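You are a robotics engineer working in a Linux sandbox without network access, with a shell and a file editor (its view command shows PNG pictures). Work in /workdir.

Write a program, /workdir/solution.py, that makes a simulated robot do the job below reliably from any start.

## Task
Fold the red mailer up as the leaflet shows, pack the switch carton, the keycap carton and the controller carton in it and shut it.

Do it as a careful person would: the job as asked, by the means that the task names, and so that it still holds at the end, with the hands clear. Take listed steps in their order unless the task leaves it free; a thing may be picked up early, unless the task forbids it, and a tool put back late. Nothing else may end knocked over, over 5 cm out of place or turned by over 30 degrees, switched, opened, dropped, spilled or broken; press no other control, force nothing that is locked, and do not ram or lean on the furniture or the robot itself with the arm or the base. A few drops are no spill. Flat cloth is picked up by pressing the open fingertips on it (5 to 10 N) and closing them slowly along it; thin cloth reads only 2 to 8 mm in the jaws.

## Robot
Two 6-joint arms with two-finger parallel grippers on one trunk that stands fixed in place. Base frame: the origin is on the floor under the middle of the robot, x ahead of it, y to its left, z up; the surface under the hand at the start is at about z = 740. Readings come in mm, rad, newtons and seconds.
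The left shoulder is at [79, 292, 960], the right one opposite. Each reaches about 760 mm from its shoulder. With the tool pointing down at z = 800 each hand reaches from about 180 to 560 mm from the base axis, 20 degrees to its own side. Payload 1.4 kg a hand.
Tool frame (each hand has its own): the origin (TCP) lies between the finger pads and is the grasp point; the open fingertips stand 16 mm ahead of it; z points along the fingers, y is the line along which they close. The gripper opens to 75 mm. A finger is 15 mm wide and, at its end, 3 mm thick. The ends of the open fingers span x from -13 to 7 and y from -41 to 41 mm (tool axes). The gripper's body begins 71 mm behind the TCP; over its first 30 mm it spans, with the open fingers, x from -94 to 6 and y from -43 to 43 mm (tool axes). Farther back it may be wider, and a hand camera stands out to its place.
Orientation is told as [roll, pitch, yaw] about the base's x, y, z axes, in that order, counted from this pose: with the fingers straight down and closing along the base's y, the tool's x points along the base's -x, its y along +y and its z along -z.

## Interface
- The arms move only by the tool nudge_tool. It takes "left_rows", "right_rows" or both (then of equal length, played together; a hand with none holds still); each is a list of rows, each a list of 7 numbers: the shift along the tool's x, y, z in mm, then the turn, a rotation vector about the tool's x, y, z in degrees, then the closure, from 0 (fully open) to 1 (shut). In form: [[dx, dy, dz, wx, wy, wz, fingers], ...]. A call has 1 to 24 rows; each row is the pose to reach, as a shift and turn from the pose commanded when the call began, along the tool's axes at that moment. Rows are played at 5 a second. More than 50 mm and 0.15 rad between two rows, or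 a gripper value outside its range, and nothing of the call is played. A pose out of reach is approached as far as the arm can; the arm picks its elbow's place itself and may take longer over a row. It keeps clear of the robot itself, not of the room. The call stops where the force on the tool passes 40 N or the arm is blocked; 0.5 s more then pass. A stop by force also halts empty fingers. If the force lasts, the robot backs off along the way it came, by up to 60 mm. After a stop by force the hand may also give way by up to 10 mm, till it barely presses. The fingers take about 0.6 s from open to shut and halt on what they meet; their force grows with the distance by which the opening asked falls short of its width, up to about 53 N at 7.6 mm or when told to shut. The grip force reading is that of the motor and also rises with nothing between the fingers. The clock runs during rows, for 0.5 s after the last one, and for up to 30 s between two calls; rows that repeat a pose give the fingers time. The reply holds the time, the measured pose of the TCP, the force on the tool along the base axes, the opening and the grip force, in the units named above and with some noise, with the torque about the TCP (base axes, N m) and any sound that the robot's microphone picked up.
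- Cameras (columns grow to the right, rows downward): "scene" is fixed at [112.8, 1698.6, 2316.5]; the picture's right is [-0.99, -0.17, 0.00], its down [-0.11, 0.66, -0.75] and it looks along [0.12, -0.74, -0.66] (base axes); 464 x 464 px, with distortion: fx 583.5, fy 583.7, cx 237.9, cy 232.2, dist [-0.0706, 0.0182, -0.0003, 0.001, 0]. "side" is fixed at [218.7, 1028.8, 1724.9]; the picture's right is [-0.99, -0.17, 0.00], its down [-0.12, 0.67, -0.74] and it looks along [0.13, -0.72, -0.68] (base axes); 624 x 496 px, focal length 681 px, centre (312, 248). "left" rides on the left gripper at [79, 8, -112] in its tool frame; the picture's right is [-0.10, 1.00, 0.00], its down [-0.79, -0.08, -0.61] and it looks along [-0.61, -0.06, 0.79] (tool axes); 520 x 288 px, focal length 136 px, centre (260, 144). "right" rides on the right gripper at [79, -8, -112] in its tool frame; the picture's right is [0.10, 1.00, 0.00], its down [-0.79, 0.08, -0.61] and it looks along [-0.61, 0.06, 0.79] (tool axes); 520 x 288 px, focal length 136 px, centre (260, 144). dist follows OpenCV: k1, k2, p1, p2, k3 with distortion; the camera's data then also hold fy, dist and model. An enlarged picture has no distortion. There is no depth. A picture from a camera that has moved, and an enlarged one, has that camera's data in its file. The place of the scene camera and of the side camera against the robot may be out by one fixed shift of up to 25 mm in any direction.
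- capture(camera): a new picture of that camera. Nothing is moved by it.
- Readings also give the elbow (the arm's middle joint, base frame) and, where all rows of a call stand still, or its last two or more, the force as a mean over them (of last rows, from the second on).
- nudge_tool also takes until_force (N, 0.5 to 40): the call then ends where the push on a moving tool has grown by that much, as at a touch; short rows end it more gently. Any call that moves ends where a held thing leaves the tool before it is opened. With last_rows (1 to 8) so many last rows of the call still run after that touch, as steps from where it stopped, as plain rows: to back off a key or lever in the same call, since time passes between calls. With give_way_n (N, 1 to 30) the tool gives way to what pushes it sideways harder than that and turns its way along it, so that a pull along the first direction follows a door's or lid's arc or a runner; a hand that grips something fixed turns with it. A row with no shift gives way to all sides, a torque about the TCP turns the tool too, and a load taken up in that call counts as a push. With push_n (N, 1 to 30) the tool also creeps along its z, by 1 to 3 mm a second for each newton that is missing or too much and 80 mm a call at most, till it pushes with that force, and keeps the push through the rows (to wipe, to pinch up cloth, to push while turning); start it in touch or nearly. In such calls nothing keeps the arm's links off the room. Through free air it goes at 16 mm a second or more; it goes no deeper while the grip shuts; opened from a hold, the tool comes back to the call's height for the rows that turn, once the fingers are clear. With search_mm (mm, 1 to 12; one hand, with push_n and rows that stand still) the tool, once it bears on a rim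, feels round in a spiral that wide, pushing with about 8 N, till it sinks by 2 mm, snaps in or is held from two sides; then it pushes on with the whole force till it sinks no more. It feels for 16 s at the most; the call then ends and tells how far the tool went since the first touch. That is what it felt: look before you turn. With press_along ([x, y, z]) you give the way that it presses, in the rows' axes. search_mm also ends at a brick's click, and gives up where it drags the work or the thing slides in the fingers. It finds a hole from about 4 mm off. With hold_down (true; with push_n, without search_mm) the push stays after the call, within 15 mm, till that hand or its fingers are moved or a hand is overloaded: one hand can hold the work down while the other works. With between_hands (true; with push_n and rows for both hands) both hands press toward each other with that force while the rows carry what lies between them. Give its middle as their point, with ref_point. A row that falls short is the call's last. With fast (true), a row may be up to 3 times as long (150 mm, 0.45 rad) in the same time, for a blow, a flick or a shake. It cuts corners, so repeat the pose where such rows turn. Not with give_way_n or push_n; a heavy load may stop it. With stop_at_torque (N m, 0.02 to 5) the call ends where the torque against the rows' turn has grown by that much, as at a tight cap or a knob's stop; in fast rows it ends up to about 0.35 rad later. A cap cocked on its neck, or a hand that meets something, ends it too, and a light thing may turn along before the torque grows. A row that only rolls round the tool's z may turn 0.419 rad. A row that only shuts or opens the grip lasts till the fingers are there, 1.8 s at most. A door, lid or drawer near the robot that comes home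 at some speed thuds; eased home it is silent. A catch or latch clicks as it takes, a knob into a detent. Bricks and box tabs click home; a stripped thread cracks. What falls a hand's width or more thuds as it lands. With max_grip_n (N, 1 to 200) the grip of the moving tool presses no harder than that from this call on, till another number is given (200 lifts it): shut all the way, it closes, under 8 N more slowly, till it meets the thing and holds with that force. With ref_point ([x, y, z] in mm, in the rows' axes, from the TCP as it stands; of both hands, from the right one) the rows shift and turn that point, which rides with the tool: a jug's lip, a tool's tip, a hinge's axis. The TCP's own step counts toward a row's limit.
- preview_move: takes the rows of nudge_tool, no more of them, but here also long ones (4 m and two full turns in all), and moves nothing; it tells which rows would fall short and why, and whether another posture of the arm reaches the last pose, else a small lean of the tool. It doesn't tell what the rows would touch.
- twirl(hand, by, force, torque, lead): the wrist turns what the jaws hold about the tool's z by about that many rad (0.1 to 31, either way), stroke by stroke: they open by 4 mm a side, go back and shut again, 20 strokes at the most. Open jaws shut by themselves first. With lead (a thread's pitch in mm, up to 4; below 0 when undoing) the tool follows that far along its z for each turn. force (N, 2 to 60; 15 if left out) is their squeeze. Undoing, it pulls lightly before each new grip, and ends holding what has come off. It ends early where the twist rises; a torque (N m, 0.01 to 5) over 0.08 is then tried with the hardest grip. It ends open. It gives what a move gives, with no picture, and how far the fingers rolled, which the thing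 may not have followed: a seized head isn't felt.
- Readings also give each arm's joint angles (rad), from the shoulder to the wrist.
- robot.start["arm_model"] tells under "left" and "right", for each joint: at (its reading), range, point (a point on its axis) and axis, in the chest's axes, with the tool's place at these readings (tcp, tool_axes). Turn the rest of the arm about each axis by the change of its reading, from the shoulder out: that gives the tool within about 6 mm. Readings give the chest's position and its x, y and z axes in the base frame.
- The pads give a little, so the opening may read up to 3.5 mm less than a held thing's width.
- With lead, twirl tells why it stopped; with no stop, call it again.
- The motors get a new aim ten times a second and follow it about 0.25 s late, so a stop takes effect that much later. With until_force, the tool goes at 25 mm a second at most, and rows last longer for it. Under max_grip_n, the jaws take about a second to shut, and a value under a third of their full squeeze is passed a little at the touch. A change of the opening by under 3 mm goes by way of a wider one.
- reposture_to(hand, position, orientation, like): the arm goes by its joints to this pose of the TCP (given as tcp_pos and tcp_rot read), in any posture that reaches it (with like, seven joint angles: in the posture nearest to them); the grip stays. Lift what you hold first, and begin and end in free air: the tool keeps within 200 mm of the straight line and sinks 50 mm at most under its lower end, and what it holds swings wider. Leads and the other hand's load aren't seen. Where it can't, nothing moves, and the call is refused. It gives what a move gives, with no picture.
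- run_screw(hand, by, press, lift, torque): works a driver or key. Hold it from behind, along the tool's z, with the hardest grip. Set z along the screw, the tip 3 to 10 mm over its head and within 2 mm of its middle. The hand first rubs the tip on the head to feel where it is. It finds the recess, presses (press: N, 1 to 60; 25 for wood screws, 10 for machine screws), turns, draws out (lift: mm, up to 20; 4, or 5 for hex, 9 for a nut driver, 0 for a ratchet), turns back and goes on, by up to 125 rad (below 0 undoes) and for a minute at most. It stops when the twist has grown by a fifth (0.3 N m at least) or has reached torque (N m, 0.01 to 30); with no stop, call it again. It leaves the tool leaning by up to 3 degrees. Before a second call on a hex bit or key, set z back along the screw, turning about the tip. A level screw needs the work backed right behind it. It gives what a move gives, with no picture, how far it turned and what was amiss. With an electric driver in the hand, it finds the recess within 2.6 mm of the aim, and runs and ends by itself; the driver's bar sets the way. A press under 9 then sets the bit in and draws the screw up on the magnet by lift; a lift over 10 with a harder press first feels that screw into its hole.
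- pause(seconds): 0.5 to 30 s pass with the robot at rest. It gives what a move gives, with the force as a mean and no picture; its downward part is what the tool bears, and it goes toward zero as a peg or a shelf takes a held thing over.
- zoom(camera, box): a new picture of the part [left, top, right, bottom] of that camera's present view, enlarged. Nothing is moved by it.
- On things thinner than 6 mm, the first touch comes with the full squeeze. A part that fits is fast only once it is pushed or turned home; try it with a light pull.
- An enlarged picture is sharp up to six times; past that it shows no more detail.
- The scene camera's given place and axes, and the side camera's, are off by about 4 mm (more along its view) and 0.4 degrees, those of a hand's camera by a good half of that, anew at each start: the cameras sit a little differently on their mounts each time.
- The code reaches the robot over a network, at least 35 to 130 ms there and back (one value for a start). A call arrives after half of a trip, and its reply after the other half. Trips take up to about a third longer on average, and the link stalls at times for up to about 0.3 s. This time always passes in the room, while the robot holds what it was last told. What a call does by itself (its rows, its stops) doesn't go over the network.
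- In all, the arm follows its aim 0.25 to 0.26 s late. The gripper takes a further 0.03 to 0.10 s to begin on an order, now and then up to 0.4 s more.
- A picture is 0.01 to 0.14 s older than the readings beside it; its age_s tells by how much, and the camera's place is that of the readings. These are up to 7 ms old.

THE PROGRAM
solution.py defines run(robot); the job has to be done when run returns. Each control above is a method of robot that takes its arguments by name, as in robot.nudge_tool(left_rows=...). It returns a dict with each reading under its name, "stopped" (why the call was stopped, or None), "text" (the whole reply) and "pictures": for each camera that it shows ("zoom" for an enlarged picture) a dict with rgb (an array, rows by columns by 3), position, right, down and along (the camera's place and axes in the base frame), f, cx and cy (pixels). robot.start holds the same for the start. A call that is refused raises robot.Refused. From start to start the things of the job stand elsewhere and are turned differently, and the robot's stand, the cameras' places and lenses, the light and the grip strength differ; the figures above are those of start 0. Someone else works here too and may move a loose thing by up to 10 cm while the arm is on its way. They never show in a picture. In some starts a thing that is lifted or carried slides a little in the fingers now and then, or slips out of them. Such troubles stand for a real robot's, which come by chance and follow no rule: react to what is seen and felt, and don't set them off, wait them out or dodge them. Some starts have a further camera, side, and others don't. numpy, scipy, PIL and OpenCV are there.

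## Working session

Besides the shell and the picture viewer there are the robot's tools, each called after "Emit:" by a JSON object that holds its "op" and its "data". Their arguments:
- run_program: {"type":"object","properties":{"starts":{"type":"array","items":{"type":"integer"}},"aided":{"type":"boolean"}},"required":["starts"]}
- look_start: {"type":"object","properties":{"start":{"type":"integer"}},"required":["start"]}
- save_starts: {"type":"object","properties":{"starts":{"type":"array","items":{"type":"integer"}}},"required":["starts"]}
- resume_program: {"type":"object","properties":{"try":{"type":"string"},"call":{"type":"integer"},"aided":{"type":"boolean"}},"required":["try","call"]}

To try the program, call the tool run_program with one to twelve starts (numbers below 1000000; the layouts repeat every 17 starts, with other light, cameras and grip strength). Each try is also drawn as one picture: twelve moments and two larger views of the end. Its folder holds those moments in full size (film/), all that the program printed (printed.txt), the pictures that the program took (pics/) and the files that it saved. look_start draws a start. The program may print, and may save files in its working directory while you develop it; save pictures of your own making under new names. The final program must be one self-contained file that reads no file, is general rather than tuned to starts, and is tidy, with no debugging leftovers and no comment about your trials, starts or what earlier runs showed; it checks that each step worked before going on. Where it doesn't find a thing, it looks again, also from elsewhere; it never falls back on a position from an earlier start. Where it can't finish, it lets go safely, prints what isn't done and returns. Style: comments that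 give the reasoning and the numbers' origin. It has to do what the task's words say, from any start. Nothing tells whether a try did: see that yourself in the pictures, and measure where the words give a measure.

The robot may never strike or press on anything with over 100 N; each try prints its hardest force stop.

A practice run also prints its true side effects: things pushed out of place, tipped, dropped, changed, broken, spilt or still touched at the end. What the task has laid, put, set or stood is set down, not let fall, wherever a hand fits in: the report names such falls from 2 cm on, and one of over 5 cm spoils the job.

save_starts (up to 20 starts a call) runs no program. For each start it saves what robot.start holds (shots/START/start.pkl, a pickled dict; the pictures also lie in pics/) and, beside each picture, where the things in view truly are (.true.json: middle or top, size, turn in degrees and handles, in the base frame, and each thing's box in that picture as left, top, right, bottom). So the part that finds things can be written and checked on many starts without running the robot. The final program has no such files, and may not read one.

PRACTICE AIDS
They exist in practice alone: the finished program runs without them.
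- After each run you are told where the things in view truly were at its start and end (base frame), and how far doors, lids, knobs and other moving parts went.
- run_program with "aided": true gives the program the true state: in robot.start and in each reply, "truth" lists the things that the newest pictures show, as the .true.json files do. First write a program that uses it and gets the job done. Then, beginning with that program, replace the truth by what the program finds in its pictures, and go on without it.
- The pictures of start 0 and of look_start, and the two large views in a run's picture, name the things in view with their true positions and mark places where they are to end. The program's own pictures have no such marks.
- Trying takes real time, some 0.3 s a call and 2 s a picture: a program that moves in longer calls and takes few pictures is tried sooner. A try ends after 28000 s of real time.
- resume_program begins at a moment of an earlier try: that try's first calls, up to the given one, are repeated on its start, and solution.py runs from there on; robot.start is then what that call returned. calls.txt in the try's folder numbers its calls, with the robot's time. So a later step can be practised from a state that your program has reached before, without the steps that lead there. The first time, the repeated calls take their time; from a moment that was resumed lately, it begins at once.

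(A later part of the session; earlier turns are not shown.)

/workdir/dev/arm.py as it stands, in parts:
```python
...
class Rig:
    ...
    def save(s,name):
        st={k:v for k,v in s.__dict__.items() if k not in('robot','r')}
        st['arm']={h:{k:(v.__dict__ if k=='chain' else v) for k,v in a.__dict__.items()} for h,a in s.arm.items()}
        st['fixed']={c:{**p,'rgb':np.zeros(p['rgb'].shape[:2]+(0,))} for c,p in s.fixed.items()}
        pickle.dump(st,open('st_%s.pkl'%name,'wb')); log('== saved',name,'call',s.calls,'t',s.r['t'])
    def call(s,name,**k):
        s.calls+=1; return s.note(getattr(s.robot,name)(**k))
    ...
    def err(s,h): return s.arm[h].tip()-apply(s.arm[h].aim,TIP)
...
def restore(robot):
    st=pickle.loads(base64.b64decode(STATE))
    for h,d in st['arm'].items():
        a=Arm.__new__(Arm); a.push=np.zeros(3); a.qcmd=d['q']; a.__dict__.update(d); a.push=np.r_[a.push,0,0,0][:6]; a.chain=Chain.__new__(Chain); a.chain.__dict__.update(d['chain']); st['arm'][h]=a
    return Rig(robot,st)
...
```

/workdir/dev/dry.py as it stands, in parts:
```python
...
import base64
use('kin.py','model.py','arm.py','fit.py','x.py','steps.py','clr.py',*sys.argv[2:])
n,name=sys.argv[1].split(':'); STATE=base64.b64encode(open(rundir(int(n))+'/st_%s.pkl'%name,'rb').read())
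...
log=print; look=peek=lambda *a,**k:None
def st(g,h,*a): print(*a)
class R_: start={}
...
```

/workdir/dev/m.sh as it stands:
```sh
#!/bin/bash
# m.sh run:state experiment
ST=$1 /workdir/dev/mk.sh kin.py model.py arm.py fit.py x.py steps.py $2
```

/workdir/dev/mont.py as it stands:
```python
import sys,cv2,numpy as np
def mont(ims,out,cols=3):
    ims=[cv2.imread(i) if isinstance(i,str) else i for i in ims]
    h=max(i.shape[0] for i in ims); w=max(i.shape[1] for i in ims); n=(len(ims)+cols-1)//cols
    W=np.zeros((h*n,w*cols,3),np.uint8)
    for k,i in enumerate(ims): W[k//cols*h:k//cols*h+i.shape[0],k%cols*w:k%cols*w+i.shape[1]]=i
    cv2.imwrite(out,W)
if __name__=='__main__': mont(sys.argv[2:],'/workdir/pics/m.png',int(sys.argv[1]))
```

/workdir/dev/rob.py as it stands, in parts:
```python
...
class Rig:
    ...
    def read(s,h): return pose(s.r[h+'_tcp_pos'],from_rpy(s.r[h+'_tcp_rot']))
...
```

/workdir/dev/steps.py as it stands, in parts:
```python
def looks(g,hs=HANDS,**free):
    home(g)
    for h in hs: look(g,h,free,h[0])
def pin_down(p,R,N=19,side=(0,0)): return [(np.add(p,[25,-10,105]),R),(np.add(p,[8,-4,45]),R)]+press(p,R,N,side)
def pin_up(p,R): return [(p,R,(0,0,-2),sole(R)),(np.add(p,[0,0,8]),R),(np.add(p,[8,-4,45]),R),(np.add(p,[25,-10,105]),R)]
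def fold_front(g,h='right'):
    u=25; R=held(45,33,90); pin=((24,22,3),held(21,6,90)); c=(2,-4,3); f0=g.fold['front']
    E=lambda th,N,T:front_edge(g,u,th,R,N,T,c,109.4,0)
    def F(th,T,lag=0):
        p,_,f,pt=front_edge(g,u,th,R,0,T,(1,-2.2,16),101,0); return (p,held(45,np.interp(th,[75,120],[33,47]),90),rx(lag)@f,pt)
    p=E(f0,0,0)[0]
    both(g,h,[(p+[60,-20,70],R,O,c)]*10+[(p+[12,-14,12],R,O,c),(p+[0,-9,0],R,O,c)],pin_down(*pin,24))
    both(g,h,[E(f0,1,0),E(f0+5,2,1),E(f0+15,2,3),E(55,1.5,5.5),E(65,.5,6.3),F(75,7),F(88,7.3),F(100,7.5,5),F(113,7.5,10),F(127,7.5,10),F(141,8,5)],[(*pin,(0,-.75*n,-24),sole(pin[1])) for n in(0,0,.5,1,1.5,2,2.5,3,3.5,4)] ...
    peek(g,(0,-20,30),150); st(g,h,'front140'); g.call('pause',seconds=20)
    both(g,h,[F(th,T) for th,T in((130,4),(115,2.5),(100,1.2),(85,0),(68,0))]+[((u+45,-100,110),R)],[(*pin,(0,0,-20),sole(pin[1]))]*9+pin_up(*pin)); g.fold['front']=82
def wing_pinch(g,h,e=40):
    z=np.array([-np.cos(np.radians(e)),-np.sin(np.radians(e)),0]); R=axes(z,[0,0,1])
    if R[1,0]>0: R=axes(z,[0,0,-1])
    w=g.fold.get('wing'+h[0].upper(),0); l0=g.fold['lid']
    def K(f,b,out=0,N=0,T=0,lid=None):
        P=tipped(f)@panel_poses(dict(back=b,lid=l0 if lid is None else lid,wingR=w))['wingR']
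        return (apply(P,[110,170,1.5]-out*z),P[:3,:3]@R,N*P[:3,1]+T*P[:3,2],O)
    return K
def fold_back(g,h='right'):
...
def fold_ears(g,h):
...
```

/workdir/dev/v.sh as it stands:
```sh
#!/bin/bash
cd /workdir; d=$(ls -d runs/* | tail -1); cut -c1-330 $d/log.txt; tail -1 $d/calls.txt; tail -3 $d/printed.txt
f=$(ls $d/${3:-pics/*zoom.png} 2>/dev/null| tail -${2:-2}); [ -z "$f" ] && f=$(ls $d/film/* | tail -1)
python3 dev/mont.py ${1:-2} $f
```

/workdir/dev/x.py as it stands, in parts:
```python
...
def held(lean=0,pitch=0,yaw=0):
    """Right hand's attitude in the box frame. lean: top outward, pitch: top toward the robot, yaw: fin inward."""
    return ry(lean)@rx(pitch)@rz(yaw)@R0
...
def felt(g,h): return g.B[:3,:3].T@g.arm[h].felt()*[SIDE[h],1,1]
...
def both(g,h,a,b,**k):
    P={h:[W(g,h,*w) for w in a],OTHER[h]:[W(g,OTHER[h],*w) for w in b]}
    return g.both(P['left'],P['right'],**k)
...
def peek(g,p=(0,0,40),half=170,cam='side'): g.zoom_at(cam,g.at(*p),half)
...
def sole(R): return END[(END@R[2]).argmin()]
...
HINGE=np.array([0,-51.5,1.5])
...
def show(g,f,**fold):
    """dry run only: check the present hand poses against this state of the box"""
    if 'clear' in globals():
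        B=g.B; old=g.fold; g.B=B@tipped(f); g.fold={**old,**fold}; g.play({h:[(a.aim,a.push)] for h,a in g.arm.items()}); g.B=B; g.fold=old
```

View /workdir/pics/m.png

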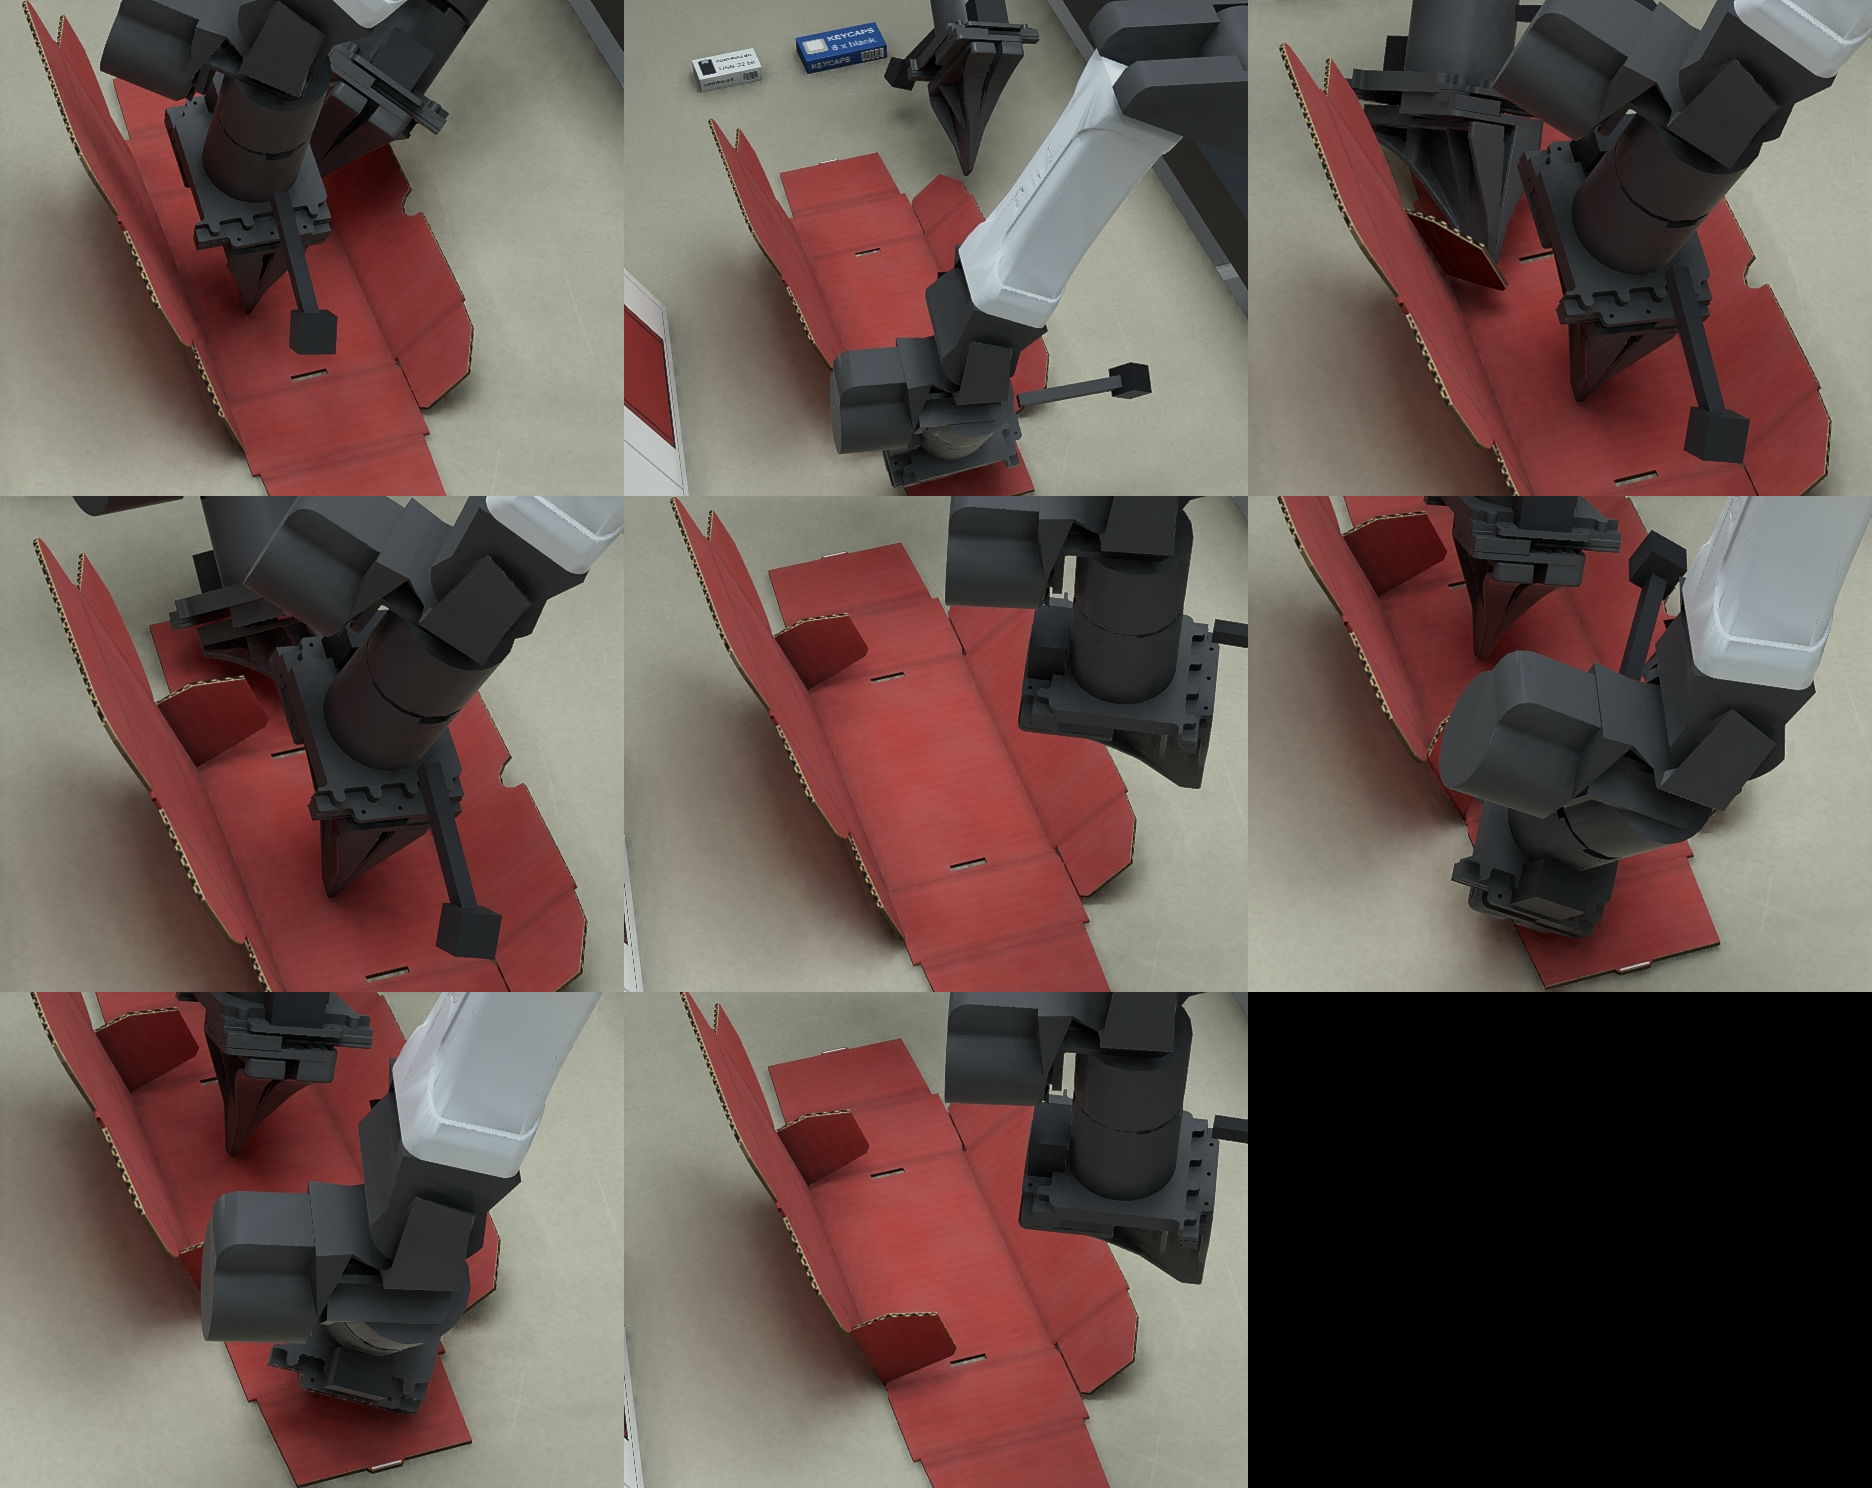

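```bash
cd /workdir/dev && python3 - <<'E'
s=open('steps.py').read()
a=s.index('def fold_front'); b=s.index('def wing_pinch')
s=s[:a]+'''def fold_front(g,h='right'):
    u=24; pin=((24,22,3),held(21,6,90)); f0=g.fold['front']; c=np.array([1,-2.2,16.])
    def P(th,M,N=0,gap=0):
        pitch=np.interp(th,[35,70,95,125],[28,12,14,45]); R=held(np.interp(th,[90,125],[30,42]),pitch,90)
        t=np.radians(th); er=np.array([0,-np.cos(t),np.sin(t)]); et=np.array([0,np.sin(t),np.cos(t)])
        # the finger's face is steeper than the wall by this much; then it bears on the wall's edge
        wedge=max(0,90-pitch+12-th); s=np.radians(wedge); lever=58 if wedge>2 else 43
        tip=HINGE+[u,0,0]+58*er-(1.5+gap)*et-15*(np.cos(s)*er+np.sin(s)*et)
        return (tip,R,M/lever*et-N*er,c),lever,et
    p=P(f0,0)[0]
    both(g,h,[(p[0]+[50,-20,80],*p[1:])]*10+[(p[0]+[8,-16,14],*p[1:]),(p[0]+[0,-9,0],*p[1:])],pin_down(*pin,24))
    for ths in((f0,f0+10,f0+20,f0+30),(65,75),(85,),(95,),(105,),(117,),(129,),(141,)):
        ws=[P(th,270*min(1,(th-f0)/30),np.interp(th,[25,55,75],[2,1.5,0]))[0] for th in ths]
        both(g,h,ws,[(*pin,(0,-3,-24),sole(pin[1]))]); w,lever,et=P(ths[-1],0)
        peek(g,(0,-30,30),120); st(g,h,ths[-1],'err',g.B[:3,:3].T@g.err(h),'M',felt(g,h)@et*lever)
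    show(g,0,front=140); g.call('pause',seconds=20)
    both(g,h,[P(th,M)[0] for th,M in((130,200),(115,130),(100,60),(85,0),(72,0))]+[((u+45,-100,110),held(30,15,90))],[(*pin,(0,0,-20),sole(pin[1]))]*9+pin_up(*pin)); g.fold['front']=82
'''+s[b:]
open('steps.py','w').write(s)
E
cat > e22.py <<'E'
def run(robot):
    g=restore(robot)
    fold_front(g); looks(g,front=8,back=5,lid=3); g.save('front')
    fold_back(g); looks(g,front=8,back=8,lid=5,wingR=8); g.save('walls')
    for h in('right','left'):
        fold_ears(g,h); s=h[0].upper(); looks(g,front=8,back=8,lid=3,**{'fear'+s:10,'bear'+s:10})
    g.save('ears')
E
sed -i 's/; peek(g,(70\*SIDE\[h\],0,30),130); st(g,h,.ear140.)//' steps.py
sed -i 's/^def st(g,h,\*a): print(\*a)/def st(g,h,*a): print(*a[:1])/' dry.py
python3 dry.py 43:B e22.py | head -22; ./m.sh 43:B e22.py
```

```text
   [5 rows] r.fin-front 0@0, LINKS wrist/rail 8@4
54.82828869769503
   [2 rows] LINKS wrist/rail -2@1, LINKS fore/rail 4@1
75
   [1 rows] LINKS wrist/rail -3@0, LINKS fore/rail 3@0
85
   [1 rows] hands 12@0, LINKS wrist/rail 1@0, LINKS fore/rail 7@0
95
   [2 rows] LINKS wrist/rail 6@0
105
117
129
141
   [19 rows] LINKS wrist/rail 6@8
save front t+ 20.4
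   [8 rows] r.fin-wingR -1@0
   [1 rows] r.fin-wingR -1@0
back140
   [19 rows] r.fin-wingR -1@7
save walls t+ 35.4
   [9 rows] r.fin-bearR -1@1
   [9 rows] r.fin-fearR -1@0, r.fin-innerR 2@5
```

Emit:
{"op": "resume_program", "data": {"try": "043_start3", "call": 102, "aided": true}}

```text
start 3: the program ran to its end; ended at 208 s after 2 calls; force stops 0; side effects: spares box is still touched; spares box front is still touched; picture: runs/044_start3/film.png
truly, at the start (base frame, mm): red mailer middle [313.0, 25.0, 741.0], turned -89.0 degrees; switch carton middle [493.0, 246.0, 749.0], turned -125.0 degrees; red mailer inside top [317.0, 25.0, 743.0], turned -89.0 degrees; keycap carton middle [352.0, -318.0, 748.0], turned -103.0 degrees; controller carton middle [471.0, -212.0, 748.0], turned -173.0 degrees; red mailer right inner wall middle [317.0, -161.0, 741.0], turned to -0.0 degrees (shut 90.0, open 0.0); red mailer right wall top middle [316.0, -130.0, 741.0], turned to -0.0 degrees (shut 90.0, open 0.0); red mailer right outer wall middle [316.0, -97.0, 741.0], turned to -0.0 degrees (shut 90.0, open 0.0); red mailer right back ear middle [394.0, -85.0, 741.0], turned to 0.0 degrees (shut 90.0, open 0.0); red mailer right front ear middle [236.0, -89.0, 741.0], turned to -0.0 degrees (shut 90.0, open 0.0); red mailer left front ear middle [231.0, 135.0, 741.0], turned to -0.0 degrees (shut 90.0, open 0.0); red mailer front wall middle [232.0, 23.0, 741.0], turned to 0.0 degrees (shut 90.0, open 0.0); red mailer right lid wing middle [475.0, -74.0, 741.0], turned to 0.0 degrees (shut 90.0, open 0.0); red mailer left outer wall middle [309.0, 147.0, 741.0], turned to -0.0 degrees (shut 90.0, open 0.0); red mailer left wall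 top middle [309.0, 180.0, 741.0], turned to -0.0 degrees (shut 90.0, open 0.0); red mailer left inner wall middle [308.0, 211.0, 741.0], turned to -0.0 degrees (shut 90.0, open 0.0)
truly, at the end (base frame, mm): red mailer middle [424.0, 1.0, 741.0], turned -91.0 degrees; switch carton middle [425.0, 371.0, 749.0], turned 180.0 degrees; red mailer inside top [428.0, 1.0, 743.0], turned -91.0 degrees; keycap carton middle [367.0, -370.0, 748.0], turned -180.0 degrees; controller carton middle [479.0, -371.0, 748.0], turned -180.0 degrees; red mailer front wall middle [356.0, 2.0, 765.0], turned to 54.3 degrees (shut 90.0, open 0.0); red mailer back wall middle [485.0, 0.0, 769.0], turned to 71.6 degrees (shut 90.0, open 0.0); red mailer right front ear middle [355.0, -110.0, 764.0], turned to 0.0 degrees (shut 90.0, open 0.0); red mailer left back ear middle [487.0, 112.0, 768.0], turned to -0.9 degrees (shut 90.0, open 0.0); red mailer left outer wall middle [427.0, 123.0, 742.0], turned to 0.2 degrees (shut 90.0, open 0.0); red mailer lid middle [511.0, -1.0, 844.0], turned to -0.7 degrees (shut 90.0, open 0.0); red mailer left front ear middle [359.0, 115.0, 764.0], turned to 0.1 degrees (shut 90.0, open 0.0); red mailer left wall top middle [427.0, 156.0, 742.0], turned to -0.1 degrees (shut 90.0, open 0.0); red mailer left lid wing middle [513.0, 102.0, 844.0], turned to -0.0 degrees (shut 90.0, open 0.0); red mailer right outer wall middle [422.0, -122.0, 742.0], turned to 0.1 degrees (shut 90.0, open 0.0); red mailer right back ear middle [483.0, -113.0, 768.0], turned to -0.9 degrees (shut 90.0, open 0.0)
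truly, parts that move: red mailer right inner wall turns from 90 (shut) to 0 (open) degrees: -0 at the start, -0 to 0.2 on the way, 0.1 at the end; red mailer right wall top turns from 90 (shut) to 0 (open) degrees: -0 at the start, -0.1 to -0 on the way, -0.1 at the end; red mailer right outer wall turns from 90 (shut) to 0 (open) degrees: -0 at the start, -0 to 0.1 on the way, 0.1 at the end; red mailer right back ear turns from 90 (shut) to 0 (open) degrees: 0 at the start, -0.9 to 0 on the way, -0.9 at the end; red mailer right front ear turns from 90 (shut) to 0 (open) degrees: -0 at the start, -0 to -0 on the way, 0 at the end; red mailer left front ear turns from 90 (shut) to 0 (open) degrees: -0 at the start, -0 to 0.1 on the way, 0.1 at the end; red mailer front wall turns from 90 (shut) to 0 (open) degrees: 0 at the start, 0 to 54.3 on the way, 54.3 at the end; red mailer right lid wing turns from 90 (shut) to 0 (open) degrees: 0 at the start, 0 to 8.3 on the way, 8.3 at the end
```

```bash
cd /workdir/dev && ./v.sh 2 2 'look*.png'
```

```text
  !! None ['right hand out of reach, approached as far as the arm can: row 5 (row 5: the arm would meet the other arm; short by 11.0 mm and 0.017 rad)']
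EXC Stop('short') [476, 468, 430, 369, 217, 202]
104 207.7 s nudge_tool
```

View /workdir/pics/m.png

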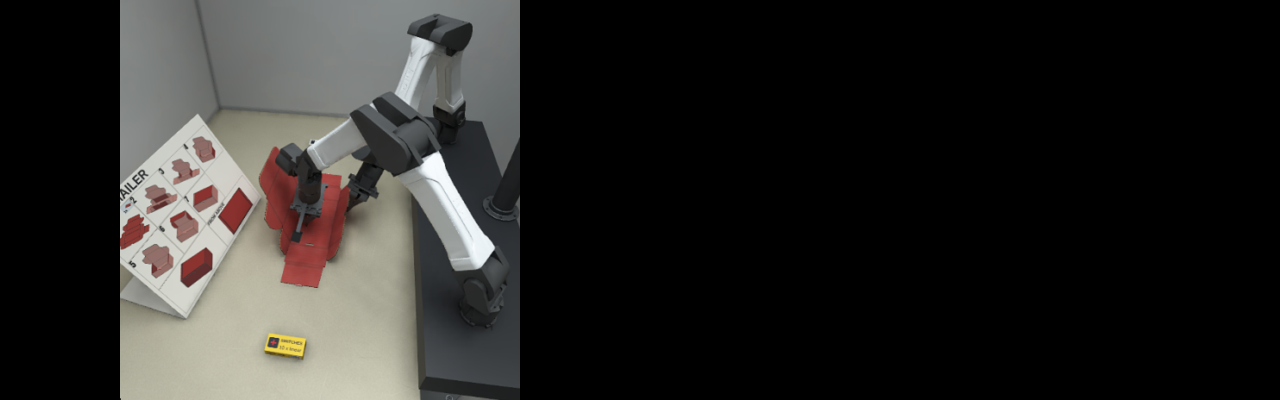

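```bash
cd /workdir/dev && sed -i 's/R=held(np.interp(th,\[90,125\],\[30,42\]),pitch,90)/R=held(43,pitch,90)/; s/u=24; pin=((24,22,3),held(21,6,90))/u=27; pin=((28,22,3),held(22,6,90))/; s/-15\*(np.cos(s)\*er/-14*(np.cos(s)*er/; s/\[28,12,14,45\]/[28,18,20,45]/; s/90-pitch+12-th/90-pitch+14-th/' steps.py; python3 dry.py 43:B e22.py | head -14; ./m.sh 43:B e22.py
```

```text
   [4 rows] r.fin-front 1@0
54.82828869769503
75
85
95
105
117
129
141
save front t+ 20.0
   [8 rows] r.fin-wingR -1@0
   [1 rows] r.fin-wingR -1@0
back140
   [19 rows] r.fin-wingR -1@7
```

```bash
cd /workdir/dev; ls; cat steps.py; cat e22.py
```

```text
a10.py
a11.py
a12.py
a2.py
a3.py
a4.py
a5.py
a6.py
a7.py
a8.py
a9.py
arm.py
b1.py
b2.py
b3.py
b4.py
b5.py
c1.py
c2.py
clr.py
dry.py
e1.py
e10.py
e11.py
e12.py
e13.py
e14.py
e15.py
e16.py
e17.py
e18.py
e19.py
e2.py
e20.py
e21.py
e22.py
e3.py
e4.py
e5.py
e6.py
e7.py
e8.py
e9.py
fit.py
kin.py
m.sh
mk.sh
model.py
mont.py
off.py
rob.py
steps.py
t.py
tail.py
truth.pkl
v.sh
x.py
def looks(g,hs=HANDS,**free):
    home(g)
    for h in hs: look(g,h,free,h[0])
def pin_down(p,R,N=19,side=(0,0)): return [(np.add(p,[25,-10,105]),R),(np.add(p,[8,-4,45]),R)]+press(p,R,N,side)
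def pin_up(p,R): return [(p,R,(0,0,-2),sole(R)),(np.add(p,[0,0,8]),R),(np.add(p,[8,-4,45]),R),(np.add(p,[25,-10,105]),R)]
def fold_front(g,h='right'):
    u=27; pin=((28,22,3),held(22,6,90)); f0=g.fold['front']; c=np.array([1,-2.2,16.])
    def P(th,M,N=0,gap=0):
        pitch=np.interp(th,[35,70,95,125],[28,18,20,45]); R=held(43,pitch,90)
        t=np.radians(th); er=np.array([0,-np.cos(t),np.sin(t)]); et=np.array([0,np.sin(t),np.cos(t)])
        # the finger's face is steeper than the wall by this much; then it bears on the wall's edge
        wedge=max(0,90-pitch+14-th); s=np.radians(wedge); lever=58 if wedge>2 else 43
        tip=HINGE+[u,0,0]+58*er-(1.5+gap)*et-14*(np.cos(s)*er+np.sin(s)*et)
        return (tip,R,M/lever*et-N*er,c),lever,et
    p=P(f0,0)[0]
    both(g,h,[(p[0]+[50,-20,80],*p[1:])]*10+[(p[0]+[8,-16,14],*p[1:]),(p[0]+[0,-9,0],*p[1:])],pin_down(*pin,24))
    for ths in((f0,f0+10,f0+20,f0+30),(65,75),(85,),(95,),(105,),(117,),(129,),(141,)):
        ws=[P(th,270*min(1,(th-f0)/30),np.interp(th,[25,55,75],[2,1.5,0]))[0] for th in ths]
        both(g,h,ws,[(*pin,(0,-3,-24),sole(pin[1]))]); w,lever,et=P(ths[-1],0)
        peek(g,(0,-30,30),120); st(g,h,ths[-1],'err',g.B[:3,:3].T@g.err(h),'M',felt(g,h)@et*lever)
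    show(g,0,front=140); g.call('pause',seconds=20)
    both(g,h,[P(th,M)[0] for th,M in((130,200),(115,130),(100,60),(85,0),(72,0))]+[((u+45,-100,110),held(30,15,90))],[(*pin,(0,0,-20),sole(pin[1]))]*9+pin_up(*pin)); g.fold['front']=82
def wing_pinch(g,h,e=40):
    z=np.array([-np.cos(np.radians(e)),-np.sin(np.radians(e)),0]); R=axes(z,[0,0,1])
    if R[1,0]>0: R=axes(z,[0,0,-1])
    w=g.fold.get('wing'+h[0].upper(),0); l0=g.fold['lid']
    def K(f,b,out=0,N=0,T=0,lid=None):
        P=tipped(f)@panel_poses(dict(back=b,lid=l0 if lid is None else lid,wingR=w))['wingR']
        return (apply(P,[110,170,1.5]-out*z),P[:3,:3]@R,N*P[:3,1]+T*P[:3,2],O)
    return K
def fold_back(g,h='right'):
    pin=((142,5,3),held(35,0,0)); b0=g.fold['back']; c=(1,0,16)
    def P(b,T,out=0):
        t=np.radians(b); R=rx(np.interp(b,[75,110,140],[-5,12,22]))@held(62,0,90)
        p=on_panel(g,'lid',(92,172,-2.5),back=b,lid=g.fold['lid']+T*2.5)
        return (p+[out,0,0],R,T*np.array([0,-np.sin(t),np.cos(t)]),c)
    both(g,h,[((230,20,130),held(45,5,60)),P(b0-6,0,65),P(b0-6,0)],pin_down(*pin,18))
    go(g,h,*[P(b,2.6*(b-b0)/(140-b0)) for b in np.linspace(b0,142,8)]); show(g,0,back=140,lid=6)
    peek(g,(0,0,80),200); st(g,h,'back140'); g.call('pause',seconds=20)
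    go(g,h,*[P(b,max(0,(b-82)/25)) for b in(130,115,100,85,72)],P(72,0,65),((230,0,150),held(25,5,50))); g.fold['back']=82
    go(g,OTHER[h],*pin_up(*pin))
def fold_ears(g,h):
    pin=((25,12,3),held(25,17,90)); R=held(40,0,-62); s='R' if h=='right' else 'L'
    for k,(wall,sv) in enumerate((('b',1),('f',-1))):
        def P(a,F,r=34,z=13):
            t=np.radians(a); n=np.array([np.sin(t),sv*np.cos(t),0])
            return (np.array([90+r*np.cos(t),sv*(53-r*np.sin(t)),z])+n*5,held(40,np.interp(a,[40,120],[0,18]) if sv>0 else 0,-62),-F*n)
        way=[((185,sv*40,90),R),((160,sv*70,35),R),P(-18,0,38)]
        if k==0: both(g,h,way,pin_down(*pin,19))
        else: go(g,h,*way)
        go(g,h,*[P(a,2.2) for a in(10,30,50,70,90,110,125,141)]); show(g,0,**{wall+'ear'+s:140})
        g.call('pause',seconds=12)
        go(g,h,*[P(a,F) for a,F in((125,1.4),(105,.6),(85,0),(60,0))],((150,sv*25,30),R)); g.fold[wall+'ear'+s]=80
    both(g,h,[((185,-30,100),R)],pin_up(*pin))
def run(robot):
    g=restore(robot)
    fold_front(g); looks(g,front=8,back=5,lid=3); g.save('front')
    fold_back(g); looks(g,front=8,back=8,lid=5,wingR=8); g.save('walls')
    for h in('right','left'):
        fold_ears(g,h); s=h[0].upper(); looks(g,front=8,back=8,lid=3,**{'fear'+s:10,'bear'+s:10})
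    g.save('ears')
```

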